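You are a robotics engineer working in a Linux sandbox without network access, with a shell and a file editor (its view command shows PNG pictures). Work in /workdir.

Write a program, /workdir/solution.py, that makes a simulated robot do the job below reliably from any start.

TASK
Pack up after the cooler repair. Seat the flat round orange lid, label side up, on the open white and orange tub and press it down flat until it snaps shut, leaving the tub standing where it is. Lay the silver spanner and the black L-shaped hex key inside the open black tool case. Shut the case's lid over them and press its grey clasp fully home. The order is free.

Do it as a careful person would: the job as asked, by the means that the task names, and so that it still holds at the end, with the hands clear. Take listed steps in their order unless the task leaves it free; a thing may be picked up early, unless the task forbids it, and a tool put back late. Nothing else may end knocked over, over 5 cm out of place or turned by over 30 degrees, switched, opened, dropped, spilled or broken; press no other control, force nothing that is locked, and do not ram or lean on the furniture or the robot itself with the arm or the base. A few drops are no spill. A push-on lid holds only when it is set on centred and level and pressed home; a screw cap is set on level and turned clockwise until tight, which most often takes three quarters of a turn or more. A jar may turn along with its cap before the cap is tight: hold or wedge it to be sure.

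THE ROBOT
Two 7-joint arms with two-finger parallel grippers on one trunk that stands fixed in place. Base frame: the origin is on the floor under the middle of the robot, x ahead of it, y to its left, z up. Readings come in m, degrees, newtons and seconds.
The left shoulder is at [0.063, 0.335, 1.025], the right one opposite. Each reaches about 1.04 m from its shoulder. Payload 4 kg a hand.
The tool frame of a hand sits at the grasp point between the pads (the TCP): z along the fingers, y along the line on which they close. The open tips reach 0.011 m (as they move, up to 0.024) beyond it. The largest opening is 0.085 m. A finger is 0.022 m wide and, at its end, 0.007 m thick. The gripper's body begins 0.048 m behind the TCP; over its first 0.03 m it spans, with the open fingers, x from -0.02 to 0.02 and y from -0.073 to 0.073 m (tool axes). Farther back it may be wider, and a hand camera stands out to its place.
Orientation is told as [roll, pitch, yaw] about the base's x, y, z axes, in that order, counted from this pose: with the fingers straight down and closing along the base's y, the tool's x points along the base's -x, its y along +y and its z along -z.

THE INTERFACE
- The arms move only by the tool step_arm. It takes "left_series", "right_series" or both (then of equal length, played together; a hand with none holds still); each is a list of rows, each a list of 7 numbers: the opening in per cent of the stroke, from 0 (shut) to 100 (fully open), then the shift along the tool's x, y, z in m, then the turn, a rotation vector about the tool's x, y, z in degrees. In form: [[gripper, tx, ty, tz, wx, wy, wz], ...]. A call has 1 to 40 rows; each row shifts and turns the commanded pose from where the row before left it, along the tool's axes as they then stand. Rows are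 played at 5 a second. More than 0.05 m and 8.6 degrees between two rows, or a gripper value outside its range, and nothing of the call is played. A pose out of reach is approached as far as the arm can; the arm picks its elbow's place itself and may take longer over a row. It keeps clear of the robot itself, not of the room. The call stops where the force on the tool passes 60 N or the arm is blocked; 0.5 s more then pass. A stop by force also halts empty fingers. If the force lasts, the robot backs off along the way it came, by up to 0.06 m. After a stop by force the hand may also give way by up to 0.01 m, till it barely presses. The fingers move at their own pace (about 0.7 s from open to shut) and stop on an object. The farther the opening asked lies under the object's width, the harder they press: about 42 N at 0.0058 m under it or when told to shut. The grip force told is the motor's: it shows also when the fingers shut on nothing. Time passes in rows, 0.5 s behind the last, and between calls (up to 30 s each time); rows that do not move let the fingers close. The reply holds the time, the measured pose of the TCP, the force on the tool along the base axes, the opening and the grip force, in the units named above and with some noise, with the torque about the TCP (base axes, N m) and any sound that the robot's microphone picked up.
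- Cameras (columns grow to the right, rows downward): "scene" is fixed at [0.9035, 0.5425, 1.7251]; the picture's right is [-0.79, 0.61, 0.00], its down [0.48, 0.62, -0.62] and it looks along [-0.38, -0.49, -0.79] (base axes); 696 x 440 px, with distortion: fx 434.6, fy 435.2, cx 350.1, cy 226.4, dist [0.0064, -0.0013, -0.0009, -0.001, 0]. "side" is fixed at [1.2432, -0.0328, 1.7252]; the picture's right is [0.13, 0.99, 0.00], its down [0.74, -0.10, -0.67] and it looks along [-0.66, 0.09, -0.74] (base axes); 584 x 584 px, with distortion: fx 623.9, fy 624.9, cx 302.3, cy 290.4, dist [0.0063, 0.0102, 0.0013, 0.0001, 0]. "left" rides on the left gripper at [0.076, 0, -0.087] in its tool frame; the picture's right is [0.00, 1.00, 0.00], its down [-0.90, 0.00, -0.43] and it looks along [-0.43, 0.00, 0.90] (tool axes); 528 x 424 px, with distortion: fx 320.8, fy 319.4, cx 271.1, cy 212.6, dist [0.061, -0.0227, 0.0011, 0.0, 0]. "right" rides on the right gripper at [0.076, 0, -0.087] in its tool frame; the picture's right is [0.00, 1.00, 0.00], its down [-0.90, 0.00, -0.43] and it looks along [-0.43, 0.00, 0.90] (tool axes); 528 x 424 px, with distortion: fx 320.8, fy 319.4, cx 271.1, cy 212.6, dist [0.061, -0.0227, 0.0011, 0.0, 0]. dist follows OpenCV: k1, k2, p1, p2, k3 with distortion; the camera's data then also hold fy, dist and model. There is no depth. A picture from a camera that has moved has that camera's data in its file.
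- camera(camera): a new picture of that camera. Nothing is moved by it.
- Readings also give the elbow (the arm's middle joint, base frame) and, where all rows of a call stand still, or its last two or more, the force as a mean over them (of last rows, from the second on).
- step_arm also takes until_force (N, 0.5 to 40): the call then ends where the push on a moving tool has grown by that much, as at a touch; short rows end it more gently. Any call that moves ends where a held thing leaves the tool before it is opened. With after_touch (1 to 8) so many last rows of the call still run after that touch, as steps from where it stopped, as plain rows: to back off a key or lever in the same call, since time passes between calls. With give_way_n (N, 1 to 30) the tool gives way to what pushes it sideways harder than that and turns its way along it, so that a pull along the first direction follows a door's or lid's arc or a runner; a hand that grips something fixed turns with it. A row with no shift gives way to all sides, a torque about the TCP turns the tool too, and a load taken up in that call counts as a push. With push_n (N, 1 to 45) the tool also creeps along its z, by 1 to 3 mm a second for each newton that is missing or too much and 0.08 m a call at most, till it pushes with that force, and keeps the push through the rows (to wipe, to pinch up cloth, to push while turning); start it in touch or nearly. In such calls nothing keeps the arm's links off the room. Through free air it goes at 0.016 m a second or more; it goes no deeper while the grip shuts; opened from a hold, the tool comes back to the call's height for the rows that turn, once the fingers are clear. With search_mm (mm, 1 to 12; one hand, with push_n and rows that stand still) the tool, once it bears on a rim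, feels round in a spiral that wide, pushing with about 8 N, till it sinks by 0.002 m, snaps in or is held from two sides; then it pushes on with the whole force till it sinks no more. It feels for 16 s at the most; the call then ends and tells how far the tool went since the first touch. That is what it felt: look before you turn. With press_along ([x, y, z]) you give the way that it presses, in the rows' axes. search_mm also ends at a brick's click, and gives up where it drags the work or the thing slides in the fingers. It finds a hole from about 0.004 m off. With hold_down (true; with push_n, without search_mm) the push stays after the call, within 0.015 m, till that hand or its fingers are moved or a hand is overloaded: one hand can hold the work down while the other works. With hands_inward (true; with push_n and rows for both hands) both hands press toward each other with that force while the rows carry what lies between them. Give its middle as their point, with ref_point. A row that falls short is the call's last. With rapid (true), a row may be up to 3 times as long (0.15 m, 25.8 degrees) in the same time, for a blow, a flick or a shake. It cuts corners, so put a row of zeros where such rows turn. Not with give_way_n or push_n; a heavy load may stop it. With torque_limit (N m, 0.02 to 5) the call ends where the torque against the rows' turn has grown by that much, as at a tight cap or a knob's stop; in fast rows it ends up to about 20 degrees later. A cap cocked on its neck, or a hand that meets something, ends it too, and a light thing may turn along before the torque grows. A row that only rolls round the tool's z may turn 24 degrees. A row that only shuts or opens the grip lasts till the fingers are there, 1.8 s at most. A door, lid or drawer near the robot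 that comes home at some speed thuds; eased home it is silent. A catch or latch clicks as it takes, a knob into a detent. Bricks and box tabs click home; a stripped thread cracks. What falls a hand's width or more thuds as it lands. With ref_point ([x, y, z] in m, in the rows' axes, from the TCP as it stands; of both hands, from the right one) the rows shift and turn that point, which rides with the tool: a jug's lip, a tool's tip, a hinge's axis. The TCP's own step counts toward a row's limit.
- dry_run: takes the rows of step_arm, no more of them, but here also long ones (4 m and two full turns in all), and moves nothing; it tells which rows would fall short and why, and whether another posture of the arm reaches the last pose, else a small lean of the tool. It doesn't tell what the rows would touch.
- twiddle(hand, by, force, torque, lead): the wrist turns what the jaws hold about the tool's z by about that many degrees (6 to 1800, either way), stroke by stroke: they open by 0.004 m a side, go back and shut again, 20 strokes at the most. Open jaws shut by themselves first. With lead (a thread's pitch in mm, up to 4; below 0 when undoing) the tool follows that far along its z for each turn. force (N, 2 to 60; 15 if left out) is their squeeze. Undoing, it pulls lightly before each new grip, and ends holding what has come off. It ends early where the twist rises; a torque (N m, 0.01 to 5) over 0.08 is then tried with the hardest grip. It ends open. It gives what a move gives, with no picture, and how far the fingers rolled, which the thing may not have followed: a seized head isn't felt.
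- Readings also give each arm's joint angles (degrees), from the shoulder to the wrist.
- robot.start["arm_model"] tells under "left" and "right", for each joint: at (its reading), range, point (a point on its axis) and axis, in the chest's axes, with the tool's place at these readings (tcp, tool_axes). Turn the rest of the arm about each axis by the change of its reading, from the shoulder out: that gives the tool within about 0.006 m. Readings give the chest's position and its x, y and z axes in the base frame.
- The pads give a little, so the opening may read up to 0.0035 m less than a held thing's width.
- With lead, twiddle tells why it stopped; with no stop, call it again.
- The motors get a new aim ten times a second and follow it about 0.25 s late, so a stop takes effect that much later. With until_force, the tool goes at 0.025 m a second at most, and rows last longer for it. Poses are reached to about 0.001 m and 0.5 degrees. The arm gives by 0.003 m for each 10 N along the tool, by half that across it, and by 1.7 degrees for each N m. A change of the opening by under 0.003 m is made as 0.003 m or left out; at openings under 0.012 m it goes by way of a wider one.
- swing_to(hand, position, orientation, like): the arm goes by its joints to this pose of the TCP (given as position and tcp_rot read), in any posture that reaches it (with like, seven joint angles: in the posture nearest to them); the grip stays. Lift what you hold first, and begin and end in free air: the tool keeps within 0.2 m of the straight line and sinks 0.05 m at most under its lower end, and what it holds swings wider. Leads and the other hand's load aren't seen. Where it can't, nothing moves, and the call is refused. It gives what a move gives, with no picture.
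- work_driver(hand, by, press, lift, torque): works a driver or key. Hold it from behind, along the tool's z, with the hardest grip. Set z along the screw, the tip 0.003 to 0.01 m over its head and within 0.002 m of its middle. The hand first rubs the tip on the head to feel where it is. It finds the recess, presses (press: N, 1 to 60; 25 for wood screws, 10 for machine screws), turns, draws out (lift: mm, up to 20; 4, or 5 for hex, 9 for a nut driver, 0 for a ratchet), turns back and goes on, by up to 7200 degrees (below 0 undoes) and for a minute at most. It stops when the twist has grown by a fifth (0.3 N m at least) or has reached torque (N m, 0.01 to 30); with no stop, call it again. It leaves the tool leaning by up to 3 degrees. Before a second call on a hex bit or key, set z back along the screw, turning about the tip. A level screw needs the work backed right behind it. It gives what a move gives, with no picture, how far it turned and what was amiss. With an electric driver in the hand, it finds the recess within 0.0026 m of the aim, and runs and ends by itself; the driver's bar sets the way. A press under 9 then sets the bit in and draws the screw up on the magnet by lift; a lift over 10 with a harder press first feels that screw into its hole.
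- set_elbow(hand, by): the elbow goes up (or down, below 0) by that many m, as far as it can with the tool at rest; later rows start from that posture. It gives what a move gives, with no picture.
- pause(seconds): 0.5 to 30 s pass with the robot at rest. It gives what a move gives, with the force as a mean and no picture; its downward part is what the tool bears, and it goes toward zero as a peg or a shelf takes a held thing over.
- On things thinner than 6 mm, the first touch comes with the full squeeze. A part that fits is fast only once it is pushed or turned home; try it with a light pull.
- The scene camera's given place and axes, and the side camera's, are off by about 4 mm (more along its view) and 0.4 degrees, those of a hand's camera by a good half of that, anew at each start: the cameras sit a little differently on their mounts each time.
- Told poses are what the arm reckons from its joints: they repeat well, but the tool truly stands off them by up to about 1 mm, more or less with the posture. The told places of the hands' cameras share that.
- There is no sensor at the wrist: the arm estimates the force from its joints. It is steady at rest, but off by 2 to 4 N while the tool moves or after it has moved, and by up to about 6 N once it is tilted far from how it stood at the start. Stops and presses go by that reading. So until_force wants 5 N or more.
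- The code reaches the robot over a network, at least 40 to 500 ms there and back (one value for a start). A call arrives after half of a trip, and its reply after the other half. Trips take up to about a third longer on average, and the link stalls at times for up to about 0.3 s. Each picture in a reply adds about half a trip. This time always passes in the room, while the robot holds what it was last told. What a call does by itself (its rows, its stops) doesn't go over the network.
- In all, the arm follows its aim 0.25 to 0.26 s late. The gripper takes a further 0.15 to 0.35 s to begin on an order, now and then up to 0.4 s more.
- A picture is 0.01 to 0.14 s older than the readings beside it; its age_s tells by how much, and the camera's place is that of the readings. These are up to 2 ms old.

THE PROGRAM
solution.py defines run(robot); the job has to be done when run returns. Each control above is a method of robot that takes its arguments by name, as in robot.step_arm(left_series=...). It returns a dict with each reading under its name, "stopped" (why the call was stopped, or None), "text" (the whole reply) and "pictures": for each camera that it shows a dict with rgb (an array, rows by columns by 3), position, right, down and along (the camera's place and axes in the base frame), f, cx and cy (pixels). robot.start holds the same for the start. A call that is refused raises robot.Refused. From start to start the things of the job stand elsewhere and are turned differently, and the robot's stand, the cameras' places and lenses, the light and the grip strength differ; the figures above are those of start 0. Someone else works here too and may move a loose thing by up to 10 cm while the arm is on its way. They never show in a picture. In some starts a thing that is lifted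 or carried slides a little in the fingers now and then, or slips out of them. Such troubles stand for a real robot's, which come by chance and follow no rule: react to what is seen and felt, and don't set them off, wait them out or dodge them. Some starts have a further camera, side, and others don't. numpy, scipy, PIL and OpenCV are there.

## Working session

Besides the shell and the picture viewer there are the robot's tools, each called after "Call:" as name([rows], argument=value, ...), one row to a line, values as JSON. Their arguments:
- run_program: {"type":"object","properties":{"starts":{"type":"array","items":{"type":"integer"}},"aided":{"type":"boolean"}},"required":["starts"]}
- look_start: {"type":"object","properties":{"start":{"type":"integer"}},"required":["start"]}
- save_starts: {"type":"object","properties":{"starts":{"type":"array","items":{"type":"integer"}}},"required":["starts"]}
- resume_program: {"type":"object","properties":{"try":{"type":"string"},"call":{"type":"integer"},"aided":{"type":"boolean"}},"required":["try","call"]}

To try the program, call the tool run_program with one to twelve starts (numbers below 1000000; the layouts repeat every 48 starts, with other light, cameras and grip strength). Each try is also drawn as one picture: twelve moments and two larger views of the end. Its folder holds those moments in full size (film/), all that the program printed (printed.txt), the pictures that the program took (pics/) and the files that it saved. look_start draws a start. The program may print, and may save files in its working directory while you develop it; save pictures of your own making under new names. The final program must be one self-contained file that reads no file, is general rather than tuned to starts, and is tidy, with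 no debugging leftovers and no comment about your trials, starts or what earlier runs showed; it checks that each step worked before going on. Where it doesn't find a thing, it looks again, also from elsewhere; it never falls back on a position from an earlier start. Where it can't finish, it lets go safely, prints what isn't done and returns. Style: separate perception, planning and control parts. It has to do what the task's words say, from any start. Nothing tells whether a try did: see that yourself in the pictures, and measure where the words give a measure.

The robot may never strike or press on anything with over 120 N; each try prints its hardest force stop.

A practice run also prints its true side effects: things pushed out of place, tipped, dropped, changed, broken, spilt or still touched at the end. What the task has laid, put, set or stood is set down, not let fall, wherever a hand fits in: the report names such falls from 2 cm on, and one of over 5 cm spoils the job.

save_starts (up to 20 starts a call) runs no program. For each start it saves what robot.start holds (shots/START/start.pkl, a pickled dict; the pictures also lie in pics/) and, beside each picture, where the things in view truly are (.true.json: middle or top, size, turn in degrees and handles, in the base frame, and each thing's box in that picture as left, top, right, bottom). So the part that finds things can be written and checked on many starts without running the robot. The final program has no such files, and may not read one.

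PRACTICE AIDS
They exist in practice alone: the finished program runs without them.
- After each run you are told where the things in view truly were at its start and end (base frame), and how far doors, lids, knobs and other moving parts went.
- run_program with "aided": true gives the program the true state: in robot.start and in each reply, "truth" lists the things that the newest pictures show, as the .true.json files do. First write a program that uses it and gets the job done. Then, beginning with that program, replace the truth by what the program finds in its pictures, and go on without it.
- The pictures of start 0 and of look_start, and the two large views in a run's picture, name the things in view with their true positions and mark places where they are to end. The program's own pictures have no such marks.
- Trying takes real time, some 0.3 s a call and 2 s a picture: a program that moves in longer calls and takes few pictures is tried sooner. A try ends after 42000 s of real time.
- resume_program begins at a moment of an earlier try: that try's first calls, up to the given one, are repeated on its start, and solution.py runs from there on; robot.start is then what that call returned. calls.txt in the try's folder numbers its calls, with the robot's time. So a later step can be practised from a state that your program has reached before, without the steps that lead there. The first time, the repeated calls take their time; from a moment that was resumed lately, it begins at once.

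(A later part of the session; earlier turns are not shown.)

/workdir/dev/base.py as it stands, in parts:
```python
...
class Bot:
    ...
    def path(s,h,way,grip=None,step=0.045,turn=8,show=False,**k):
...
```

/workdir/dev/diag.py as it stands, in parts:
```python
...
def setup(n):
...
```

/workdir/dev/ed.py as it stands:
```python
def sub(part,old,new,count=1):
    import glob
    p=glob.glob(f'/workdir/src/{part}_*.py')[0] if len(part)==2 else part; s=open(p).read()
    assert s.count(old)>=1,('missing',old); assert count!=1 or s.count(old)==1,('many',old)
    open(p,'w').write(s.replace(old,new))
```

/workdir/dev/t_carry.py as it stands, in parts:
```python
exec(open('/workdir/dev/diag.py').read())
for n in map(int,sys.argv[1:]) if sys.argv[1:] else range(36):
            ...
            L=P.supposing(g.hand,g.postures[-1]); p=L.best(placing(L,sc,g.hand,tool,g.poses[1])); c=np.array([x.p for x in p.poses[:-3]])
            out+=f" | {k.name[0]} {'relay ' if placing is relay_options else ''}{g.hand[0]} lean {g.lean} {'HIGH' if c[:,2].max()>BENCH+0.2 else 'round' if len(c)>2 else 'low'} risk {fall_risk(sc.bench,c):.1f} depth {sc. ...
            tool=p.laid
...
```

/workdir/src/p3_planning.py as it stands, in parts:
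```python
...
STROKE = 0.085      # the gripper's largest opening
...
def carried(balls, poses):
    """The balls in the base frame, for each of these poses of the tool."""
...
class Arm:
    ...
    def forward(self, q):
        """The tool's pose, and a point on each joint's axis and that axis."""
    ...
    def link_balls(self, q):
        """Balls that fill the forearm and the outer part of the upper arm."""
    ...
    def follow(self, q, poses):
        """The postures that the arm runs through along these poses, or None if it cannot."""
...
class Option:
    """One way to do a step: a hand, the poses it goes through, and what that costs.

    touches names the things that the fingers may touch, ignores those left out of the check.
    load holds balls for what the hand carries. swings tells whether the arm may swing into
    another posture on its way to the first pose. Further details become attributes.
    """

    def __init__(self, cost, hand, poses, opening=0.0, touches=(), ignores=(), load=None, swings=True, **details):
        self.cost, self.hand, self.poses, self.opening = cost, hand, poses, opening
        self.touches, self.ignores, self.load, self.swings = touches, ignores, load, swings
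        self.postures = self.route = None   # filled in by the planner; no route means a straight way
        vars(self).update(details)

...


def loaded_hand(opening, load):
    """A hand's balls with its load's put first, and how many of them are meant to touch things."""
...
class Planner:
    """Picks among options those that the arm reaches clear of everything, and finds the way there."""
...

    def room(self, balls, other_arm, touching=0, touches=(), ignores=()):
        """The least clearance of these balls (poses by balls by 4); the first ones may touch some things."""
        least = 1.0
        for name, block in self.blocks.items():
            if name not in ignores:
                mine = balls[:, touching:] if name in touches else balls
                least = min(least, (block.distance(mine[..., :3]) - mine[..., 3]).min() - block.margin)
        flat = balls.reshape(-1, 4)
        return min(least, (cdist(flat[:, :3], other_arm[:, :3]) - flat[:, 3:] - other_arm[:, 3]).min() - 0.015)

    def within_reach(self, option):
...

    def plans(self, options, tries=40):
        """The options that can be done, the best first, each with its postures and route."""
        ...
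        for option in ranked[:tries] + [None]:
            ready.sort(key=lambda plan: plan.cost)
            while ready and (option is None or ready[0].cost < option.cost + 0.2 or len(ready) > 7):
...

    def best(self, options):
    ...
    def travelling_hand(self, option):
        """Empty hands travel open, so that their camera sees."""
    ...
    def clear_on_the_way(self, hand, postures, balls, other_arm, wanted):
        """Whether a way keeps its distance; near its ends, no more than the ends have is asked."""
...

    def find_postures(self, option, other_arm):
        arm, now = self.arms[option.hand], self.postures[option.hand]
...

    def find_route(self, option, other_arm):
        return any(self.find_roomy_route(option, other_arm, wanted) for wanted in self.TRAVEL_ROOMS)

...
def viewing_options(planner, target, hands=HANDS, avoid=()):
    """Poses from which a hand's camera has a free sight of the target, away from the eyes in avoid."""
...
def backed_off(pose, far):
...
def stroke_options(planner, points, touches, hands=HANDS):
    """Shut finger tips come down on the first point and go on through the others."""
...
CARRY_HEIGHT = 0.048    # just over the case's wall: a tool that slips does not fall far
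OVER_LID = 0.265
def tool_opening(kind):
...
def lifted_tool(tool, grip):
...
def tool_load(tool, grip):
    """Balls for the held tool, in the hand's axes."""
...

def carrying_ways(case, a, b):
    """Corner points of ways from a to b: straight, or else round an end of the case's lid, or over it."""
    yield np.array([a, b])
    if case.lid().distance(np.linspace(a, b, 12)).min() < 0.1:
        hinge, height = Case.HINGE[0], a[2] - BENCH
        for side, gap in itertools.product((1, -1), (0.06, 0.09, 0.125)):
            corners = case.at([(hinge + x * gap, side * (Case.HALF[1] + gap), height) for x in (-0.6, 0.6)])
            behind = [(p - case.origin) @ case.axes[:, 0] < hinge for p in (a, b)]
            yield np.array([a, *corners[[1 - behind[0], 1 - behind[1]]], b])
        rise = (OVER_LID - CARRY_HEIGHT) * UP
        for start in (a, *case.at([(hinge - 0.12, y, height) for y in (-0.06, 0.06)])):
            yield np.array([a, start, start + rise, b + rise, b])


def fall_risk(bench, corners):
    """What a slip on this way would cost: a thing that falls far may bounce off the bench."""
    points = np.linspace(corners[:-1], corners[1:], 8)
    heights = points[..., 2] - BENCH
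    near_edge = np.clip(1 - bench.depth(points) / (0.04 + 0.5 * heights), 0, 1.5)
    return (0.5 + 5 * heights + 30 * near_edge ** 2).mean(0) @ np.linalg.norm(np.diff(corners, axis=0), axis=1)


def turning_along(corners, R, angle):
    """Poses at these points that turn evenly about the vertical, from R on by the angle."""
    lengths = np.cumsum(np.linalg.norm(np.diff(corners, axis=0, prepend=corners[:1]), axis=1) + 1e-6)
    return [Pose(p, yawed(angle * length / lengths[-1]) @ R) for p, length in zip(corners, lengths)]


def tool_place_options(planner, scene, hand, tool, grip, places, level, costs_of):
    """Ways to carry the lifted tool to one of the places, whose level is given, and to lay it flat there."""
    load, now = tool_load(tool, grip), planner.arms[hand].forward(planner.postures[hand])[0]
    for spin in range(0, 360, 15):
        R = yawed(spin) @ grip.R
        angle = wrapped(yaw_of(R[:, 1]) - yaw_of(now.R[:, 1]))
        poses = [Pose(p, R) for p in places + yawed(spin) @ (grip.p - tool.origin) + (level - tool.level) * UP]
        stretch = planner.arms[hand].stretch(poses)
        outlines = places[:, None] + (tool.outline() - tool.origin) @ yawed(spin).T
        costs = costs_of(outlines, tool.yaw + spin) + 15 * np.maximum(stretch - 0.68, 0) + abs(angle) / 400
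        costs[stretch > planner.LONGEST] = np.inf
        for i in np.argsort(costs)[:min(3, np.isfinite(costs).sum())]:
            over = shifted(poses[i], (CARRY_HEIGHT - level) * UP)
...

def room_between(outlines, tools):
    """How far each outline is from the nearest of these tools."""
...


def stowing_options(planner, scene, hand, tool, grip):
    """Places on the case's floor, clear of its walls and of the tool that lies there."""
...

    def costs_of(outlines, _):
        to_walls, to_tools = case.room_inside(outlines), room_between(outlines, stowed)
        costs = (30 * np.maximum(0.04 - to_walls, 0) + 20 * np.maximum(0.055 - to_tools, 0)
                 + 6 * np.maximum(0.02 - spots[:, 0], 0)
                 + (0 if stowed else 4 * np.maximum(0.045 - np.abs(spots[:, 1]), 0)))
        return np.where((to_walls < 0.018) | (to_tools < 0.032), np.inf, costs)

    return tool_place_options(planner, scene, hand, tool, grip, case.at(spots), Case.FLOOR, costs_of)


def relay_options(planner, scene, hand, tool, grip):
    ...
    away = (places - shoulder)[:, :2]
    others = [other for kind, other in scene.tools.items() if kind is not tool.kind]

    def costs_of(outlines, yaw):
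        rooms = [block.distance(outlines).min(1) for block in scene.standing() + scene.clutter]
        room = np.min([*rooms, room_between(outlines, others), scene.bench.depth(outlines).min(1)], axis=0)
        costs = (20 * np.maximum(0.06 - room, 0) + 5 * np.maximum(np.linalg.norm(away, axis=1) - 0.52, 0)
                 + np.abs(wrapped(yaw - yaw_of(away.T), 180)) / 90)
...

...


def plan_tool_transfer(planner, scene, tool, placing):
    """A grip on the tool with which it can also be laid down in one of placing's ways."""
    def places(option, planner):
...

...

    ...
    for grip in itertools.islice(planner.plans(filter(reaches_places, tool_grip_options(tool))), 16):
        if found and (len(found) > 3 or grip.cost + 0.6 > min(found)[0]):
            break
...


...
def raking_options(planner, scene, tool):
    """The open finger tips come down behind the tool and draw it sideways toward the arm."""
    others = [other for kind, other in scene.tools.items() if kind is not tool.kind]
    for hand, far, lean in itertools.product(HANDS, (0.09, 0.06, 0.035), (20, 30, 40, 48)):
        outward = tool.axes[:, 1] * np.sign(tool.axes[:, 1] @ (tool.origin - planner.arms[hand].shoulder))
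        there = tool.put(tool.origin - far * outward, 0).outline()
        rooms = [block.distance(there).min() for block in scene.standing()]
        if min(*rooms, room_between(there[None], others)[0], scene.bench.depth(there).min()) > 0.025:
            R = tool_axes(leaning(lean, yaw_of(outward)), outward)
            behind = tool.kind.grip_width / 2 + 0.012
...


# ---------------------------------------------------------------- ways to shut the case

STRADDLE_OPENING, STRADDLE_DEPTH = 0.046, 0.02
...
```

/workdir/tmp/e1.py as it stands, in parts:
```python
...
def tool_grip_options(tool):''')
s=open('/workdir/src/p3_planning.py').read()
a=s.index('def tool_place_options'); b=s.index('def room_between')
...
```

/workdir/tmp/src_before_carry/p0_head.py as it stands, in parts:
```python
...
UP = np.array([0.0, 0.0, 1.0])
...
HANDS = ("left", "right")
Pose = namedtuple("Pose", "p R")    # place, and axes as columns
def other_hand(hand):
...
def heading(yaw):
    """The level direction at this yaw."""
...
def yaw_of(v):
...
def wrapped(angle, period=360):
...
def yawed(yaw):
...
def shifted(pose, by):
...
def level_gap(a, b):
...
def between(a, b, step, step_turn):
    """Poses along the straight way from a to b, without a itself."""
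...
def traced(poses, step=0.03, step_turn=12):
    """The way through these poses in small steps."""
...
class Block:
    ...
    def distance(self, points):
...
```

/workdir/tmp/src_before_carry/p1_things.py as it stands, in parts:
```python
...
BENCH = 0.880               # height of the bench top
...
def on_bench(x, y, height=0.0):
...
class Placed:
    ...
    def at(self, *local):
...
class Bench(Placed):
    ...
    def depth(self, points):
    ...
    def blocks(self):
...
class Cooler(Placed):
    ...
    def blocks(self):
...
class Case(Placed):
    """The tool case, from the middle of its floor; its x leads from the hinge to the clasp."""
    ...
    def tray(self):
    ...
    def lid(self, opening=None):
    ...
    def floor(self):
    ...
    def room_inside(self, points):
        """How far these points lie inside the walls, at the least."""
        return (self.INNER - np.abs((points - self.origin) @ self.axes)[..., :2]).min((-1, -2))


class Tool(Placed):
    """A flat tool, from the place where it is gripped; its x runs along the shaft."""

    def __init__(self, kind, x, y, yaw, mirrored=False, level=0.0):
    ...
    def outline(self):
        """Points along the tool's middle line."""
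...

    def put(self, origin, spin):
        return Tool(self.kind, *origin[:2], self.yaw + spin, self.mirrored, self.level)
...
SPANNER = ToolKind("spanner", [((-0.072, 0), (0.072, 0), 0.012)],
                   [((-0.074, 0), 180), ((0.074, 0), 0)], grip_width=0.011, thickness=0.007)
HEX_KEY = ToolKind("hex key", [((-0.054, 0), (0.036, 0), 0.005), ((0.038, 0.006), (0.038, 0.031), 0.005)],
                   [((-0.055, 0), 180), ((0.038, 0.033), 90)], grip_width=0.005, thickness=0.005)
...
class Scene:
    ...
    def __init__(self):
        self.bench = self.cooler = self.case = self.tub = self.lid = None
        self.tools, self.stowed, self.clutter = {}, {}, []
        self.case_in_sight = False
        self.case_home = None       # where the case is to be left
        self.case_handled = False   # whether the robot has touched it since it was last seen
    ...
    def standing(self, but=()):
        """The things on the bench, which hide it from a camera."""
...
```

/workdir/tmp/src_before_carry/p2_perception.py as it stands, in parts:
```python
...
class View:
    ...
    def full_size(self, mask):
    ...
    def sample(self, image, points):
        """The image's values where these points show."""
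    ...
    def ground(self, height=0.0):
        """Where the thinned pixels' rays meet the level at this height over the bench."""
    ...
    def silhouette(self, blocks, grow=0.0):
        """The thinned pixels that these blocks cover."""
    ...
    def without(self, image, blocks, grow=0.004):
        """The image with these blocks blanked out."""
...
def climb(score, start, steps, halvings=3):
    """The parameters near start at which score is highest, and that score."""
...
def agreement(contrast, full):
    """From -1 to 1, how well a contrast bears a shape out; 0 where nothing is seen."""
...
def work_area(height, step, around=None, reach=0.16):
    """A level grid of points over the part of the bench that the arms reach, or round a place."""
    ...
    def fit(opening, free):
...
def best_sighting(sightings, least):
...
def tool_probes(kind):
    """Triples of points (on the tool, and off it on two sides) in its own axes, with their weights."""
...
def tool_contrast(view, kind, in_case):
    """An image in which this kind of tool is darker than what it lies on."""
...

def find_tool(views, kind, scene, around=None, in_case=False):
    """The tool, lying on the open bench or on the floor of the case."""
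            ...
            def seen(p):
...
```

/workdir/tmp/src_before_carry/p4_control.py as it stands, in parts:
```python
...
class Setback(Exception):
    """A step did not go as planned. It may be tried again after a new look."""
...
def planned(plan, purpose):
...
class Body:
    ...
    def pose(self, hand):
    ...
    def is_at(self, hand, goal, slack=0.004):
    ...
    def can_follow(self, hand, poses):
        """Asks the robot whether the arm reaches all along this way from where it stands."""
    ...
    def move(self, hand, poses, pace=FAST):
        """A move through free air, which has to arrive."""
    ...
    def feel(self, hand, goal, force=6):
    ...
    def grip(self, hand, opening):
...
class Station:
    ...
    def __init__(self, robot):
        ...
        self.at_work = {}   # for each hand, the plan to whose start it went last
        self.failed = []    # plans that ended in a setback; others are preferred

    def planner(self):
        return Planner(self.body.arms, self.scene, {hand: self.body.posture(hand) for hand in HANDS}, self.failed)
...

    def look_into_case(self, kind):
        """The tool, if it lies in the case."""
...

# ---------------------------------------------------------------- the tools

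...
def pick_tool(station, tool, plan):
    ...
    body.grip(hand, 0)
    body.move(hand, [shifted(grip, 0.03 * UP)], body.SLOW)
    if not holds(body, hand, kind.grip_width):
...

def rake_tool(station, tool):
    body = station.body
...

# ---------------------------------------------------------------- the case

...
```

```bash
cd /workdir && cat > tmp/e2.py <<'E'
import sys; sys.path.insert(0,'/workdir/dev')
from ed import sub
sub('p3','''    load holds balls for what the hand carries. swings tells whether the arm may swing into
    another posture on its way to the first pose. Further details become attributes.
    """

    def __init__(self, cost, hand, poses, opening=0.0, touches=(), ignores=(), load=None, swings=True, **details):
        self.cost, self.hand, self.poses, self.opening = cost, hand, poses, opening
        self.touches, self.ignores, self.load, self.swings = touches, ignores, load, swings
''','''    load holds balls for what the hand carries. begun tells that the hand is in the first pose
    already. Further details become attributes.
    """

    def __init__(self, cost, hand, poses, opening=0.0, touches=(), ignores=(), load=None, begun=False, **details):
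        self.cost, self.hand, self.poses, self.opening = cost, hand, poses, opening
        self.touches, self.ignores, self.load, self.begun = touches, ignores, load, begun
''')
sub('p3','''    def room(self, balls, other_arm, touching=0, touches=(), ignores=()):
        """The least clearance of these balls (poses by balls by 4); the first ones may touch some things."""
        least = 1.0
        for name, block in self.blocks.items():
            if name not in ignores:
                mine = balls[:, touching:] if name in touches else balls
                least = min(least, (block.distance(mine[..., :3]) - mine[..., 3]).min() - block.margin)
        flat = balls.reshape(-1, 4)
        return min(least, (cdist(flat[:, :3], other_arm[:, :3]) - flat[:, 3:] - other_arm[:, 3]).min() - 0.015)
''','''    def gaps(self, balls, other_arm, touching=0, touches=(), ignores=()):
        """Things by poses: the clearance of these balls (poses by balls by 4), whose first ones may touch some."""
        flat = balls.reshape(-1, 4)
        to_arm = cdist(flat[:, :3], other_arm[:, :3]) - flat[:, 3:] - other_arm[:, 3]
        gaps = [to_arm.reshape(len(balls), -1).min(1) - 0.015]
        for name, block in self.blocks.items():
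            if name not in ignores:
                mine = balls[:, touching:] if name in touches else balls
                gaps.append((block.distance(mine[..., :3]) - mine[..., 3]).min(1) - block.margin)
        return np.array(gaps)

    def room(self, balls, other_arm):
        return self.gaps(balls, other_arm).min()

    def hand_gaps(self, option, poses, other_arm):
        balls, touching = loaded_hand(option.opening, option.load)
        return self.gaps(carried(balls, poses), other_arm, touching, option.touches, option.ignores)

    def crowding(self, room):
        """What it costs to have so little room."""
        return np.where(room > 0, 1.5 * np.maximum(1 - room / self.ENOUGH_ROOM, 0) ** 2, np.inf)
''')
s=open('/workdir/src/p3_planning.py').read()
a=s.index('    def plans(self'); b=s.index('            ready.sort(')
s=s[:a]+'''    def ranked(self, options, others):
        """The options that are in reach and clear of everything, the cheapest first."""
        queue = sorted((option.cost, i, False, option) for i, option in enumerate(options))
        while queue:
            _, i, checked, option = heapq.heappop(queue)
            if checked:
                yield option
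            elif self.within_reach(option):
                gaps = self.hand_gaps(option, traced(option.poses), others[option.hand])
                if option.begun:    # what is too near already only must not come nearer
                    gaps += np.maximum(0.004 - gaps[:, :1], 0)
                if gaps.min() > 0:
                    stretch = self.arms[option.hand].stretch(option.poses).max()
                    option.cost += self.crowding(gaps.min()) + 15 * max(stretch - 0.7, 0)
                    option.cost += 0.6 * sum(map(option.resembles, self.failed))
                    heapq.heappush(queue, (option.cost, i, True, option))

    def plans(self, options, tries=40):
        """The options that can be done, the best first, each with its postures and route."""
        others = {hand: self.other_arm(hand) for hand in HANDS}
        ready = []
        for option in itertools.chain(itertools.islice(self.ranked(options, others), tries), [None]):
'''+s[b:]
a=s.index('    def find_postures'); b=s.index('    def find_route')
s=s[:a]+'''    def first_postures(self, option, other_arm):
        """Postures in the option's first pose, each with whether it takes a swing to get there."""
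        arm, now = self.arms[option.hand], self.postures[option.hand]
        if option.begun:
            return [(now, False)]
        firsts = [(q, True) for q in arm.postures(option.poses[0])[:4]]
        straight = arm.follow(now, between(arm.forward(now)[0], option.poses[0], 0.03, 8))
        if straight and self.clear_on_the_way(option.hand, [now] + straight, self.travelling_hand(option),
                                              other_arm, self.TRAVEL_ROOMS[0]):
            firsts.insert(0, (straight[-1], False))
        return firsts

    def find_postures(self, option, other_arm):
        arm, now = self.arms[option.hand], self.postures[option.hand]
        way, found = traced(option.poses), []
        for first, swung in self.first_postures(option, other_arm):
            postures = arm.follow(first, way)
            if postures and self.room(np.array([arm.link_balls(q) for q in postures]), other_arm) > 0.01:
                travel = 0.25 + 0.04 * np.abs(first - now).max() if swung else 0
                found.append((max(map(arm.strain, postures)) + travel, postures, [] if swung else None))
        if found:
            strain, option.postures, option.route = min(found, key=lambda entry: entry[0])
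            option.cost += strain
        return bool(found)

'''+s[b:]
a=s.index('def carrying_ways'); b=s.index('def room_between')
s=s[:a]+'''def carrying_ways(case, a, b):
    """Corner points of ways between two poses: straight, or else round an end of the case's lid, or over it."""
    def raised(point, R):
        return point + (OVER_LID - CARRY_HEIGHT) * R[:, 2] / R[2, 2]

    yield [a.p, b.p]
    if case.lid().distance(np.linspace(a.p, b.p, 12)).min() < 0.15:
        hinge, height = Case.HINGE[0], a.p[2] - BENCH
        faces = [np.sign((pose.p - case.origin) @ case.axes[:, 0] - hinge) for pose in (a, b)]
        for side, gap in itertools.product((1, -1), (0.06, 0.09, 0.125)):
            corners = [case.at(hinge + 0.6 * gap * face, side * (Case.HALF[1] + gap), height) for face in faces]
            yield [a.p, *corners, b.p]
        for start in (a.p, case.at(hinge - 0.12, -0.06, height), case.at(hinge - 0.12, 0.06, height)):
            yield [a.p, start, raised(start, a.R), raised(b.p, b.R), b.p]


def fall_risk(bench, corners):
    """What a slip on this way would cost: a thing that falls far may bounce off the bench."""
    points = np.linspace(corners[:-1], corners[1:], 8)
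    heights = points[..., 2] - BENCH
    near_edge = np.clip(1 - bench.depth(points) / (0.04 + 0.5 * heights), 0, 1.5)
    return (0.5 + 5 * heights + 30 * near_edge ** 2).mean(0) @ np.linalg.norm(np.diff(corners, axis=0), axis=1)


def turning_along(corners, R, angle):
    """Poses at these points that turn evenly about the vertical, from R on by the angle."""
    lengths = np.cumsum(np.linalg.norm(np.diff(corners, axis=0, prepend=corners[:1]), axis=1) + 1e-6)
    return [Pose(p, yawed(angle * length / lengths[-1]) @ R) for p, length in zip(corners, lengths)]


def tool_place_options(planner, scene, hand, tool, grip, places, level, costs_of):
    """Ways to carry the lifted tool to one of the places, whose level is given, and to lay it flat there."""
    arm, other_arm = planner.arms[hand], planner.other_arm(hand)
    now = arm.forward(planner.postures[hand])[0]
    drawn_in = shifted(now, 0.07 * heading(yaw_of(arm.shoulder - now.p)))
    holding = dict(opening=tool_opening(tool.kind), touches=("bench", "case", "case handle", "clasp"),
                   load=tool_load(tool, grip), begun=True)
    for spin in range(0, 360, 15):
        R = yawed(spin) @ grip.R
        angle = wrapped(yaw_of(R[:, 1]) - yaw_of(now.R[:, 1]))
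        poses = [Pose(p, R) for p in places + yawed(spin) @ (grip.p - tool.origin) + (level - tool.level) * UP]
        stretch = arm.stretch(poses)
        outlines = places[:, None] + (tool.outline() - tool.origin) @ yawed(spin).T
        costs = costs_of(outlines, tool.yaw + spin) + 15 * np.maximum(stretch - 0.68, 0) + abs(angle) / 400
        likely = [i for i in np.argsort(costs) if np.isfinite(costs[i]) and stretch[i] < planner.LONGEST - 0.01][:60]
        if not likely:
            continue
        rooms = planner.hand_gaps(Option(0, hand, [], **holding), [poses[i] for i in likely], other_arm).min(0)
        for cost, i in sorted(zip(costs[likely] + planner.crowding(rooms), likely))[:min(2, sum(rooms > 0))]:
            over = shifted(poses[i], (CARRY_HEIGHT - level) * UP)
            for start in (now, drawn_in):
                for corners in carrying_ways(scene.case, start, over):
                    way = [now, *turning_along(np.array(corners), yawed(-angle) @ R, angle)]
                    yield Option(costs[i] + fall_risk(scene.bench, np.array([now.p, *corners])), hand,
                                 [*way, poses[i], over, backed_off(over, 0.08)], laid=tool.put(places[i], spin),
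                                 **holding)


'''+s[b:]
open('/workdir/src/p3_planning.py','w').write(s)
sub('p3','''        costs = (30 * np.maximum(0.04 - to_walls, 0) + 20 * np.maximum(0.055 - to_tools, 0)
''','''        costs = (30 * np.maximum(0.04 - to_walls, 0) + 20 * np.maximum(0.055 - to_tools, 0) + 2 * (to_tools < 0.032)
''')
sub('p3','np.where((to_walls < 0.018) | (to_tools < 0.032), np.inf, costs)','np.where(to_walls < 0.018, np.inf, costs)')
sub('p3','''        if found and (len(found) > 3 or grip.cost + 0.6 > min(found)[0]):''','''        if found and (grip.cost + 0.9 > min(found)[0] or len(found) > 3 and min(found)[0] < 4):''')
E
python3 tmp/e2.py; (python3 dev/t_carry.py $(seq 0 17) > tmp/c1.txt 2>&1 & python3 dev/t_carry.py $(seq 18 35) > tmp/c2.txt 2>&1; wait); cat tmp/c1.txt tmp/c2.txt
```

```text
0 | s r lean 22 round risk 0.3 depth 0.18 cost 0.6+1.1 1s | h r lean 22 round risk 0.3 depth 0.10 cost 0.6+1.5 2s
1 | s r lean -35 round risk 0.8 depth 0.17 cost 0.9+2.3 2s | h r lean -35 round risk 0.4 depth 0.10 cost 0.9+3.0 2s
2 | s r lean -28 round risk 0.4 depth 0.13 cost 0.7+1.8 3s | h r lean -22 round risk 0.2 depth 0.08 cost 0.6+2.3 2s
3 | s r lean 22 HIGH risk 3.6 depth 0.05 cost 0.9+4.8 5s | h r lean 22 HIGH risk 3.9 depth 0.08 cost 0.6+8.9 7s
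4 | s r lean -22 round risk 0.3 depth 0.12 cost 0.6+1.2 3s | h r lean 22 round risk 0.5 depth 0.10 cost 0.6+1.5 2s
5 | s r lean 22 HIGH risk 1.4 depth 0.13 cost 0.6+2.5 3s | h r lean -28 HIGH risk 1.7 depth 0.13 cost 1.3+4.6 5s
6 | s r lean -22 round risk 0.7 depth 0.07 cost 0.6+1.6 3s | h r lean -22 round risk 0.5 depth 0.10 cost 0.6+2.0 4s
7 RAKE | s r lean -22 round risk 0.3 depth 0.16 cost 0.6+1.5 4s | h r lean 22 round risk 0.3 depth 0.18 cost 0.6+1.7 3s
8 | s l lean 28 round risk 1.0 depth 0.03 cost 0.8+2.7 2s | h l lean 35 round risk 0.9 depth 0.09 cost 0.9+3.1 5s
9 | s r lean 0 round risk 0.4 depth 0.15 cost 0.0+1.2 2s | h r lean 0 round risk 0.3 depth 0.07 cost 0.0+1.7 2s
10 | s r lean 22 round risk 0.4 depth 0.18 cost 0.6+1.4 1s | h r lean -22 round risk 0.3 depth 0.16 cost 0.6+2.0 2s
11 | s r lean -22 HIGH risk 2.1 depth 0.11 cost 0.6+3.7 13s | h r lean 0 HIGH risk 5.3 depth 0.06 cost 0.0+6.9 14s
12 | s r lean 22 HIGH risk 3.4 depth 0.08 cost 0.6+4.8 6s | h r lean -22 HIGH risk 3.3 depth 0.09 cost 1.7+8.0 8s
13 | s r lean -22 round risk 0.4 depth 0.10 cost 0.6+1.4 3s | h r lean 22 round risk 0.5 depth 0.06 cost 0.6+1.7 2s
14 | s r lean 0 round risk 0.3 depth 0.21 cost 0.0+1.3 1s | h r lean 0 round risk 0.3 depth 0.08 cost 0.0+1.8 2s
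15 | s r lean 35 round risk 0.4 depth 0.24 cost 0.9+1.6 2s | h r lean 28 round risk 0.5 depth 0.08 cost 0.7+4.9 3s
16 | s r lean 22 round risk 0.4 depth 0.23 cost 0.6+1.7 2s | h r lean 35 round risk 0.3 depth 0.20 cost 1.0+1.7 2s
17 | s r lean 0 round risk 0.4 depth 0.11 cost 0.4+1.4 4s | h r lean 0 round risk 0.6 depth 0.05 cost 0.1+2.2 2s
18 | s r lean -22 round risk 0.4 depth 0.24 cost 0.7+1.4 5s | h r lean 0 round risk 0.4 depth 0.12 cost 0.0+1.6 3s
19 | s r lean 0 round risk 1.5 depth 0.03 cost 0.1+2.9 4s RAKE | h r lean 0 round risk 1.6 depth 0.03 cost 0.3+5.2 7s
20 | s r lean 0 round risk 0.2 depth 0.17 cost 0.0+1.1 1s | h r lean 0 round risk 0.4 depth 0.11 cost 0.0+1.6 3s
21 RAKE | s r lean 0 round risk 0.2 depth 0.10 cost 0.0+1.1 2s | h r lean 0 round risk 0.4 depth 0.06 cost 0.0+1.6 2s
22 | s r lean -22 HIGH risk 1.9 depth 0.12 cost 0.6+2.8 7s | h r lean -22 HIGH risk 2.3 depth 0.12 cost 1.3+3.8 7s
23 | s r lean -22 round risk 0.4 depth 0.19 cost 0.6+1.5 2s | h r lean 28 round risk 0.4 depth 0.25 cost 0.7+1.8 3s
24 RAKE | s r lean 0 round risk 0.3 depth 0.09 cost 0.6+1.2 2s | h r lean 0 round risk 0.4 depth 0.06 cost 0.0+2.2 2s
25 | s r lean 28 round risk 1.0 depth 0.05 cost 0.8+2.5 2s | h r lean -35 round risk 1.2 depth 0.05 cost 1.0+3.1 2s
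26 | s r lean 22 round risk 0.3 depth 0.18 cost 0.6+1.3 2s | h r lean 0 round risk 0.4 depth 0.09 cost 0.0+1.7 2s
27 | s r lean 0 round risk 0.4 depth 0.16 cost 0.0+1.3 2s | h r lean 0 round risk 0.4 depth 0.10 cost 0.0+1.8 2s
28 | s r lean 35 round risk 0.4 depth 0.12 cost 0.9+1.8 4s | h r lean 0 round risk 0.4 depth 0.10 cost 0.0+1.9 2s
29 | s r lean 0 round risk 0.5 depth 0.21 cost 0.0+1.5 2s | h l lean 0 round risk 0.2 depth 0.15 cost 0.3+1.1 4s
30 | s r lean 0 round risk 0.2 depth 0.10 cost 0.0+1.5 2s | h r lean -22 round risk 0.3 depth 0.19 cost 0.6+1.5 5s
31 | s r lean 22 round risk 0.3 depth 0.15 cost 0.6+1.1 3s | h r lean 0 round risk 0.5 depth 0.08 cost 0.1+1.9 3s
32 | s l lean 22 HIGH risk 4.3 depth 0.04 cost 0.7+6.5 4s | h l lean 28 HIGH risk 1.3 depth 0.16 cost 1.0+2.7 5s
33 | s r lean 22 round risk 0.4 depth 0.17 cost 0.6+1.2 1s | h r lean 0 round risk 0.3 depth 0.14 cost 0.0+2.1 2s
34 NONE 0s | h r lean 0 round risk 0.3 depth 0.18 cost 0.0+1.2 4s
35 | s r lean 22 round risk 0.4 depth 0.25 cost 0.6+1.4 2s | h r lean -28 round risk 0.4 depth 0.11 cost 0.8+2.0 2s
```

```bash
cd /workdir && cat > tmp/e3.py <<'E'
import sys; sys.path.insert(0,'/workdir/dev')
from ed import sub
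sub('p3','''    def raised(point, R):
        return point + (OVER_LID - CARRY_HEIGHT) * R[:, 2] / R[2, 2]

''','''    def rises(R):
        """Straight up, or back along the fingers."""
        return [(OVER_LID - CARRY_HEIGHT) * way / way[2] for way in (UP, R[:, 2])]

''')
sub('p3','''        for start in (a.p, case.at(hinge - 0.12, -0.06, height), case.at(hinge - 0.12, 0.06, height)):
            yield [a.p, start, raised(start, a.R), raised(b.p, b.R), b.p]
''','''        starts = [a.p] + [case.at(hinge - 0.12, y, height) for y in (-0.06, 0.06)]
        for start, up, down in itertools.product(starts, rises(a.R), rises(b.R)):
            yield [a.p, start, start + up, b.p + down, b.p]
''')
sub('p3','''                 + 6 * np.maximum(0.02 - spots[:, 0], 0)
''','''                 + 6 * np.maximum(0.02 - spots[:, 0], 0) + 4 * np.maximum(0.16 - scene.bench.depth(places), 0)
''')
sub('p3','''[0])))

    def costs_of(outlines, _):''','''[0])))
    places = case.at(spots)

    def costs_of(outlines, _):''')
sub('p3','grip, case.at(spots), Case.FLOOR','grip, places, Case.FLOOR')
sub('/workdir/dev/t_carry.py',"len(c)>2","len(c)>3")
E
python3 tmp/e3.py; (python3 dev/t_carry.py 3 5 11 2 > tmp/c1.txt 2>&1 & python3 dev/t_carry.py 12 22 32 15 19 > tmp/c2.txt 2>&1; wait); cat tmp/c1.txt tmp/c2.txt
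```

```text
3 | s r lean 22 HIGH risk 1.3 depth 0.14 cost 0.9+2.7 4s | h r lean 22 HIGH risk 3.6 depth 0.08 cost 0.6+5.0 8s
5 | s r lean 22 HIGH risk 1.2 depth 0.19 cost 0.6+2.2 5s | h r lean -35 HIGH risk 1.0 depth 0.16 cost 1.0+2.9 5s
11 | s r lean -22 HIGH risk 1.5 depth 0.16 cost 0.6+2.8 4s | h r lean -22 HIGH risk 2.8 depth 0.08 cost 0.7+4.8 12s
2 | s r lean -28 low risk 0.4 depth 0.14 cost 0.7+1.9 3s | h r lean -22 low risk 0.3 depth 0.09 cost 0.6+2.3 3s
12 | s r lean 22 HIGH risk 1.7 depth 0.13 cost 0.6+2.8 4s | h r lean -28 HIGH risk 3.1 depth 0.09 cost 0.9+5.2 8s
22 | s r lean -22 HIGH risk 1.3 depth 0.21 cost 0.6+2.2 8s | h r lean -28 HIGH risk 0.9 depth 0.22 cost 0.8+2.6 7s
32 | s l lean 28 HIGH risk 1.8 depth 0.05 cost 0.8+3.3 4s | h l lean 28 HIGH risk 1.9 depth 0.11 cost 1.0+4.6 5s
15 | s r lean 35 low risk 0.4 depth 0.24 cost 0.9+1.6 2s | h r lean 28 low risk 0.5 depth 0.08 cost 0.7+4.9 3s
19 | s r lean 22 HIGH risk 1.5 depth 0.14 cost 0.6+2.5 5s RAKE | h r lean 28 round risk 0.6 depth 0.06 cost 0.9+2.8 4s
```

```bash
cd /workdir && cat > tmp/e4.py <<'E'
import sys; sys.path.insert(0,'/workdir/dev')
from ed import sub
# ---- shapes
sub('p1','''        return (self.INNER - np.abs((points - self.origin) @ self.axes)[..., :2]).min((-1, -2))
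''','''        return (self.INNER - np.abs((points - self.origin) @ self.axes)[..., :2]).min((-1, -2))

    def props_up(self, tool):
        """Whether the tool reaches onto a wall, from inside or from outside."""
        return self.room_inside(tool.outline()) < -0.004 and self.tray().distance(tool.outline()).min() == 0
''')
sub('p1','''        self.tools, self.stowed, self.clutter = {}, {}, []
''','''        self.tools, self.stowed, self.clutter = {}, {}, []
        self.last_held = {}         # for each kind of tool, the place under the hand that had it last
''')
# ---- perception
s=open('/workdir/src/p2_perception.py').read()
a=s.index('def find_tool(')
s=s[:a]+'''def tool_sighting(view, kind, scene, around, in_case):
    """The best place for the tool on the open bench or on the floor of the case, and its quality."""
    level = Case.FLOOR if in_case else 0.0
    step, height = 0.002, level + kind.thickness / 2
    triples, weights = tool_probes(kind)
    grid = work_area(height, step, around)
    sides = (1,) if kind is SPANNER else (1, -1)

    def quality(values, full):
        return agreement(np.minimum(values[..., 1], values[..., 2]) - values[..., 0], full) @ weights

    if in_case:
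        image = view.without(tool_contrast(view, kind, True), [scene.case.lid()])
        image[~view.full_size(view.silhouette([scene.case.floor()]))] = np.nan
    else:
        image = view.without(tool_contrast(view, kind, False), scene.standing())
        image[~view.full_size(scene.bench.holds(view.ground()))] = np.nan
    top = view.sample(image, grid)
    if np.isnan(top).all():
        return None, 0.0
    filled = np.nan_to_num(top, nan=np.nanmedian(top))
    groove = ndimage.grey_closing(filled, size=11) - filled
    groove[np.isnan(top) | (filled > ndimage.minimum_filter(filled, 3) + 0.1)] = 0
    spots = np.argwhere(groove > max(0.15, np.partition(groove.ravel(), -1500)[-1500]))
    if not len(spots):
        return None, 0.0
    rough = []
    for side, yaw in itertools.product(sides, range(0, 360 if len(sides) > 1 else 180, 4)):
        offsets = np.round((triples * (1, side, 0)) @ yawed(yaw).T / step).astype(int)
        rows = np.clip(spots[:, 0, None, None] + offsets[..., 0], 0, top.shape[0] - 1)
        columns = np.clip(spots[:, 1, None, None] + offsets[..., 1], 0, top.shape[1] - 1)
        scores = quality(top[rows, columns], 0.25)
        rough.append((scores.max(), side, yaw, tuple(spots[scores.argmax()])))
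    fits = []
    for _, side, yaw, spot in sorted(rough, reverse=True)[:4]:
        def probed(p):
            return view.sample(image, on_bench(p[0], p[1], height) + (triples * (1, side, 0)) @ yawed(p[2]).T)

        pose, _ = climb(lambda p: quality(probed(p), 1.0), (*grid[spot][:2], yaw), (0.002, 0.002, 2))
        fits.append((Tool(kind, *pose, side < 0, level), quality(probed(pose), 0.25)))
    return max(fits, key=lambda fit: fit[1])


def find_tool(views, kind, scene, around=None, in_case=False):
    """The tool, where it lies in full sight."""
    return best_sighting([tool_sighting(view, kind, scene, around, in_case) for view in views], 0.65)


def find_stray_tool(view, kind, scene, around):
    """The tool, near a place or in the case. Of one that leans on the case's wall, only the lower part shows."""
    sightings = [tool_sighting(view, kind, scene, around, False),
                 tool_sighting(view, kind, scene, scene.case.origin, True)]
    print("stray", [(t and (((t.origin - scene.case.origin) @ scene.case.axes).round(3), round(wrapped(t.yaw - scene.case.yaw))), round(q, 2)) for t, q in sightings])
    leaning_ones = [(tool, quality * bool(tool and scene.case.props_up(tool))) for tool, quality in sightings]
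    return best_sighting(sightings, 0.65) or best_sighting(leaning_ones, 0.3)
'''
open('/workdir/src/p2_perception.py','w').write(s)
# ---- planning
sub('p3','''    drawn_in = shifted(now, 0.07 * heading(yaw_of(arm.shoulder - now.p)))
''','''    lifted = shifted(now, (lifted_tool(tool, grip).p[2] - now.p[2]) * UP)
    drawn_in = shifted(lifted, 0.07 * heading(yaw_of(arm.shoulder - now.p)))
''')
sub('p3','for start in (now, drawn_in):','for start in (lifted, drawn_in):')
sub('p3','''def stowing_options(''','''def room_on_bench(outlines, scene, kind):
    """How far each outline of this kind of tool is from the bench's edge and from all that is on the bench."""
    rooms = [block.distance(outlines).min(1) for block in scene.standing() + scene.clutter]
    others = [other for other in scene.tools.values() if other.kind is not kind]
    return np.min([*rooms, room_between(outlines, others), scene.bench.depth(outlines).min(1)], axis=0)


def stowing_options(''')
sub('p3','''    others = [other for kind, other in scene.tools.items() if kind is not tool.kind]

    def costs_of(outlines, yaw):
        rooms = [block.distance(outlines).min(1) for block in scene.standing() + scene.clutter]
        room = np.min([*rooms, room_between(outlines, others), scene.bench.depth(outlines).min(1)], axis=0)
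''','''
    def costs_of(outlines, yaw):
        room = room_on_bench(outlines, scene, tool.kind)
''')
sub('p3','''    others = [other for kind, other in scene.tools.items() if kind is not tool.kind]
    for hand, far, lean in''','''    for hand, far, lean in''')
sub('p3','''        there = tool.put(tool.origin - far * outward, 0).outline()
        rooms = [block.distance(there).min() for block in scene.standing()]
        if min(*rooms, room_between(there[None], others)[0], scene.bench.depth(there).min()) > 0.025:
''','''        if room_on_bench(tool.outline()[None] - far * outward, scene, tool.kind) > 0.025:
''')
sub('p3','''# ---------------------------------------------------------------- ways to shut the case
''','''def freeing_options(planner, scene, tool):
    """A finger tip bears on the tool near one end, and draws it to where it has room and is in reach."""
    def room(outlines):
        return scene.case.room_inside(outlines) if tool.level else room_on_bench(outlines, scene, tool.kind)

    shifts = np.vstack([far * heading(np.arange(0, 360, 20)) for far in np.arange(0.03, 0.18, 0.02)])
    start, *rooms = (room(tool.outline() + part * shifts[:, None]) for part in (0, 0.33, 0.66, 1))
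    reach = np.min([np.linalg.norm((tool.origin + shifts - arm.shoulder)[:, :2], axis=1)
                    for arm in planner.arms.values()], axis=0)
    costs = 40 * np.maximum(0.045 - rooms[-1], 0) + 4 * np.linalg.norm(shifts, axis=1) + 10 * np.maximum(reach - 0.6, 0)
    costs[(rooms[-1] < 0.012) | (np.min(rooms, axis=0) < np.minimum(start, 0.015) - 0.002)] = np.inf
    for point in tool.near_ends():
        to_walls = scene.case.room_inside(point[None]) if tool.level else 1.0
        for i in np.argsort(costs)[:min(5, np.isfinite(costs).sum())] if to_walls > 0.016 else ():
            for option in stroke_options(planner, [point, point + shifts[i]], ("bench", "case")[:1 + (tool.level > 0)]):
                option.cost += costs[i] + 30 * max(0.04 - room(point[None, None])[0], 0)
                yield option


# ---------------------------------------------------------------- ways to shut the case
''')
sub('p1','''    def put(self, origin, spin):''','''    def near_ends(self):
        """Points on its top, a finger's half width short of each end."""
        points = np.array([(*place, 0) - 0.013 * heading(yaw) for place, yaw in self.kind.ends])
        return self.at(points * (1, -1 if self.mirrored else 1, 0)) + (self.level + self.kind.thickness) * UP

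    def put(self, origin, spin):''')
# ---- control
s=open('/workdir/src/p4_control.py').read()
a=s.index('    def look_into_case'); b=s.index('# ---------------------------------------------------------------- the tools')
s=s[:a]+'''    def case_has_moved(self, hand):
        """Whether this hand's camera shows the case in another place than it was."""
        with contextlib.suppress(Setback):
            return self.check_case(hand) > 0.012
        return False

    def look_for(self, kind):
        """The tool, sought from a new side where it was last held, and in the case."""
        place = self.scene.last_held.get(kind, self.case().at(0.02, 0, 0))
        plan = self.go_by(viewing_options(self.planner(), place, avoid=self.searched), f"look for the {kind.name}")
        view = self.body.view(plan.hand)
        self.park(plan.hand)
        tool = find_stray_tool(view, kind, self.scene, place)
        if tool is None:
            self.searched.append(view.eye)
        return tool


'''+s[b:]
a=s.index('    body.move(hand, [shifted(grip, 0.03 * UP)], body.SLOW)'); b=s.index('def rake_tool')
s=s[:a]+'''    body.move(hand, [lifted_tool(found, grip)], body.SLOW)
    if not holds(body, hand, kind.grip_width):
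        raise Setback(f"the {kind.name} is not in the fingers")
    del station.at_work[hand]
    return found, grip


def carry_tool(station, hand, tool, grip, placing):
    """Takes the lifted tool to over its place, while the other hand's camera watches the case."""
    body, watcher = station.body, other_hand(hand)
    station.case_has_moved(watcher)
    for _ in range(3):
        planner = station.planner()
        plans = itertools.islice(planner.plans(placing(planner, station.scene, hand, tool, grip)), 8)
        plan = next((plan for plan in plans if body.can_follow(hand, plan.poses[1:])), None)
        body.move(hand, planned(plan, f"lay the {tool.kind.name} down").poses[1:-3])
        if not station.case_has_moved(watcher):
            return plan
    raise Setback("the case does not stay put")


def lay_tool(body, plan, kind):
    hand, (*_, down, over, away) = plan.hand, plan.poses
    body.move(hand, [shifted(down, 0.02 * UP)], body.BRISK)
    if not holds(body, hand, kind.grip_width):
        raise Setback(f"the {kind.name} has slipped out")
    if body.feel(hand, down, 8) and not body.is_at(hand, down, 0.012):
        body.move(hand, [over], body.BRISK)
        raise Setback(f"the {kind.name} met something on its way down")
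    body.grip(hand, plan.opening)
    body.move(hand, [over, away], body.BRISK)
    return plan.laid


def transfer_tool(station, tool, plan, placing):
    """Picks the tool up and lays it down by one of placing's options; if that fails, on the bench."""
    body, hand, kind = station.body, plan.hand, tool.kind
    tool, grip = pick_tool(station, tool, plan)
    try:
        return lay_tool(body, carry_tool(station, hand, tool, grip, placing), kind)
    except Setback:
        if holds(body, hand, kind.grip_width):
            lay_tool(body, carry_tool(station, hand, tool, grip, relay_options), kind)
        raise
    finally:
        station.scene.last_held[kind] = on_bench(*body.pose(hand).p[:2])


'''+s[b:]
a=s.index('def rake_tool'); b=s.index('# ---------------------------------------------------------------- the case')
s=s[:a]+'''def rake_tool(station, tool, plan):
    body, hand, (_, above, down, drawn, *away) = station.body, station.go(plan).hand, plan.poses
    found = find_tool([body.view(hand)], tool.kind, station.scene, tool.origin)
    if found is None or level_gap(found.origin, tool.origin) > 0.008:
        raise Setback(f"the {tool.kind.name} is not where it was")
    body.grip(hand, plan.opening)
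    body.move(hand, [above], body.BRISK)
    body.feel(hand, down)
    body.follow(hand, [drawn], body.SLOW, until_force=12)
    body.move(hand, away, body.BRISK)


def free_tool(station, tool, plan):
    """Draws the tool away from what hems it in, with a finger tip."""
    body, hand, (_, down, drawn, *away) = station.body, station.go(plan).hand, plan.poses
    body.grip(hand, 0)
    come_down_on(body, hand, down, tool.kind.name, 0.015)
    station.scene.last_held[tool.kind] = tool.origin + drawn.p - down.p
    body.follow(hand, [shifted(body.aims[hand], drawn.p - down.p)], 0.006, push_n=12,
                press_along=(-UP @ down.R).tolist())
    body.aims[hand] = body.pose(hand)
    body.move(hand, away, body.BRISK)


def check_stowed(station, hand, laid):
    """Looks at the tool that has just been laid in the case."""
    body, scene, kind = station.body, station.scene, laid.kind
    body.grip(hand, STROKE)
    case_moved = station.case_has_moved(hand)
    tool = find_tool([body.view(hand)], kind, scene, laid.origin, in_case=True) or (None if case_moved else laid)
    print("in case:", kind.name, case_moved, tool and (tool.origin - laid.origin).round(3))
    if tool is None or scene.case.props_up(tool):
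        raise Setback(f"the {kind.name} does not lie flat in the case")
    return tool


def bring_within_reach(station, tool):
    """Moves a tool that cannot be taken to the case from where it lies."""
    scene, planner = station.scene, station.planner()
    if not (tool.level or scene.case.props_up(tool)):
        relay = plan_tool_transfer(planner, scene, tool, relay_options)
        if relay:
            return transfer_tool(station, tool, relay, relay_options)
        rake = planner.best(raking_options(planner, scene, tool))
        if rake:
            return rake_tool(station, tool, rake)
    free_tool(station, tool, planned(planner.best(freeing_options(planner, scene, tool)), f"reach the {tool.kind.name}"))


def stow_tool(station, kind):
    """Lays the tool in the case, or else brings it to where that can be done; tells whether it is in."""
    scene, case = station.scene, station.case()
    tool = seen(scene.tools.get(kind) or station.look_for(kind), kind.name)
    plan = None if case.props_up(tool) else plan_tool_transfer(station.planner(), scene, tool, stowing_options)
    if plan:
        scene.stowed[kind] = check_stowed(station, plan.hand, transfer_tool(station, tool, plan, stowing_options))
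    elif tool.level and not case.props_up(tool):
        scene.stowed[kind] = tool
    else:
        bring_within_reach(station, tool)
    return kind in scene.stowed


'''+s[b:]
open('/workdir/src/p4_control.py','w').write(s)
sub('p4','''        self.failed = []    # plans that ended in a setback; others are preferred
''','''        self.failed = []    # plans that ended in a setback; others are preferred
        self.searched = []  # places from which a tool was sought in vain
''')
E
python3 tmp/e4.py; cat > dev/x_drop.py <<'E'


# ---- experiment: let tools go over the case's walls, then recover
def run(robot):
    station=Station(robot); body=station.body; scene=station.scene; station.survey()
    specs=[(SPANNER,0.02,90),(SPANNER,-0.025,70),(SPANNER,0.006,0),(HEX_KEY,0.02,90),(HEX_KEY,-0.015,-80),(HEX_KEY,0.008,0)]
    for kind,off,angle in specs:
        try:
            station.glance(); case=scene.case
            tool=scene.stowed.pop(kind,None) or scene.tools[kind]
            side=np.sign(case.axes[1,1])*-1
            if abs(case.axes[1,1])>0.7: target=case.at(0.02,side*(0.125+off),0); along=case.yaw
            else: target=case.at(0.094+off,0.05,0); along=case.yaw+90
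            def placing(planner,scene,hand,tool,grip):
                return tool_place_options(planner,scene,hand,tool,grip,target[None],0.03,lambda o,yaw:np.array([0.0 if abs(wrapped(yaw-along-angle,180))<=7.5 else np.inf]))
            plan=planned(plan_tool_transfer(station.planner(),scene,tool,placing),'test'); hand=plan.hand
            tool,grip=pick_tool(station,tool,plan); carry_tool(station,hand,tool,grip,placing); body.grip(hand,0.04)
            scene.last_held[kind]=on_bench(*body.pose(hand).p[:2])
            t=[t for t in body.readings['truth'] if t['name']==kind.name]
            print('DROP',kind.name,off,angle,[(((np.array(x['centre'])-case.origin)@case.axes).round(3),round(wrapped(x['yaw']-case.yaw)),x.get('tilt')) for x in t])
            print('  ->',carry_out(station,lambda s:stow_tool(s,kind)))
        except (Setback,KeyError) as e: print('test failed',repr(e)); station.withdraw()
    station.park()
E
./mk.sh dev/trace.py dev/x_drop.py; python3 - <<'E'
exec(open('/workdir/dev/diag.py').read())
sc,arms,Q=setup(34); P=Planner(arms,sc,Q); t0=time.time(); p=P.best(freeing_options(P,sc,sc.tools[SPANNER])); print(time.time()-t0,p and (p.hand,p.cost,p.poses[1],p.poses[2].p-p.poses[1].p))
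E
```

```text
0.7343173027038574 ('left', np.float64(2.0283669584866377), Pose(p=array([ 0.75046182, -0.10280302,  0.91287078]), R=array([[ 0.66574626, -0.53501251,  0.52013799],
       [-0.42159561, -0.84484413, -0.32938659],
       [ 0.61566148,  0.        , -0.78801075]])), array([-0.00520945, -0.02954423,  0.        ]))
```

Call:
run_program(starts=[9], aided=true)

```text
start 9: the program ran to its end; ended at 553 s after 400 calls; force stops 0; side effects: spanner was let fall 2 cm into its place; hex key was let fall 3 cm into its place; picture: runs/028_start9/film.png
truly, at the start (base frame, m): hand cleaner tub middle [0.639, 0.303, 0.925], turned 69.0 degrees; spanner middle [0.53, -0.403, 0.883], turned -30.0 degrees; tool case top [0.535, 0.025, 0.884], turned -148.0 degrees; hex key middle [0.441, -0.28, 0.882], turned 17.0 degrees; tool case lid middle [0.626, 0.081, 1.01], turned to 92.1 degrees (shut 0.0, open 105.0); tool case clasp middle [0.435, -0.037, 0.889], turned to 75.0 degrees (shut 0.0, open 75.0); tool case middle [0.523, 0.038, 0.893], turned -148.0 degrees
truly, at the end (base frame, m): hand cleaner tub middle [0.639, 0.303, 0.925], turned 69.0 degrees; spanner middle [0.597, -0.11, 0.903], turned -70.0 degrees; tool case top [0.535, 0.025, 0.884], turned -148.0 degrees; hex key middle [0.622, -0.111, 0.885], turned 114.0 degrees; tool case lid middle [0.626, 0.081, 1.01], turned to 92.1 degrees (shut 0.0, open 105.0); tool case clasp middle [0.435, -0.037, 0.889], turned to 75.0 degrees (shut 0.0, open 75.0)
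truly, parts that move: tool case lid turns from 0 (shut) to 105 (open) degrees: 92.1 at the start, 92.1 to 92.1 on the way, 92.1 at the end; tool case clasp turns from 0 (shut) to 75 (open) degrees: 75 at the start, 75 to 75 on the way, 75 at the end; cooler latch turns from 0 (shut) to 90 (open) degrees: -0 at the start, -0 to -0 on the way, -0 at the end; plain end carrying handle turns from 0 (shut) to 168 (open) degrees: -0 at the start, -0 to -0 on the way, -0 at the end; cooler lid turns from 0 (shut) to 100 (open) degrees: -0 at the start, -0 to -0 on the way, -0 at the end
DROP spanner 0.02 90 [(array([0.019, 0.149, 0.023]), 80, 17)]
setback: the spanner is not in the fingers
setback: the spanner is not where it was
setback: the spanner is not where it was
setback: the spanner is not where it was
setback: the spanner is not in the fingers
setback: no way to reach the spanner
  -> False
test failed Setback('the spanner is not in the fingers')
test failed Setback('no way to test')
DROP hex key 0.02 90 [(array([-0.003,  0.164,  0.005]), -97, 120)]
stray [((array([0.017, 0.25 , 0.   ]), -123), np.float64(0.56)), ((array([-0.076,  0.047,  0.   ]), 85), np.float64(0.45))]
setback: the hex key is not seen
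stray [((array([0.02 , 0.163, 0.   ]), -115), np.float64(0.51)), ((array([-0.074,  0.034,  0.   ]), -93), np.float64(0.62))]
setback: the hex key is not seen
stray [((array([0.013, 0.278, 0.   ]), 58), np.float64(0.57)), ((array([-0.078,  0.074,  0.   ]), 91), np.float64(0.51))]
setback: the hex key is not seen
stray [((array([0.001, 0.157, 0.   ]), -102), np.float64(0.47)), ((array([0.022, 0.128, 0.   ]), -87), np.float64(0.31))]
setback: the hex key is not seen
stray [((array([0.011, 0.249, 0.   ]), -120), np.float64(0.47)), ((array([0.028, 0.063, 0.   ]), 99), np.float64(0.36))]
setback: the hex key is not seen
stray [((array([-0.004,  0.156,  0.   ]), -111), np.float64(0.51)), ((array([-0.073, -0.018,  0.   ]), 85), np.float64(0.49))]
setback: the hex key is not seen
stray [((array([0.012, 0.189, 0.   ]), -106), np.float64(0.5)), ((array([-0.072,  0.017,  0.   ]), 88), np.float64(0.41))]
setback: the hex key is not seen
  -> False
test failed KeyError(<<run_path>.ToolKind object at 0x7fa38a6dd950>)
test failed KeyError(<<run_path>.ToolKind object at 0x7fa38a6dd950>)
```

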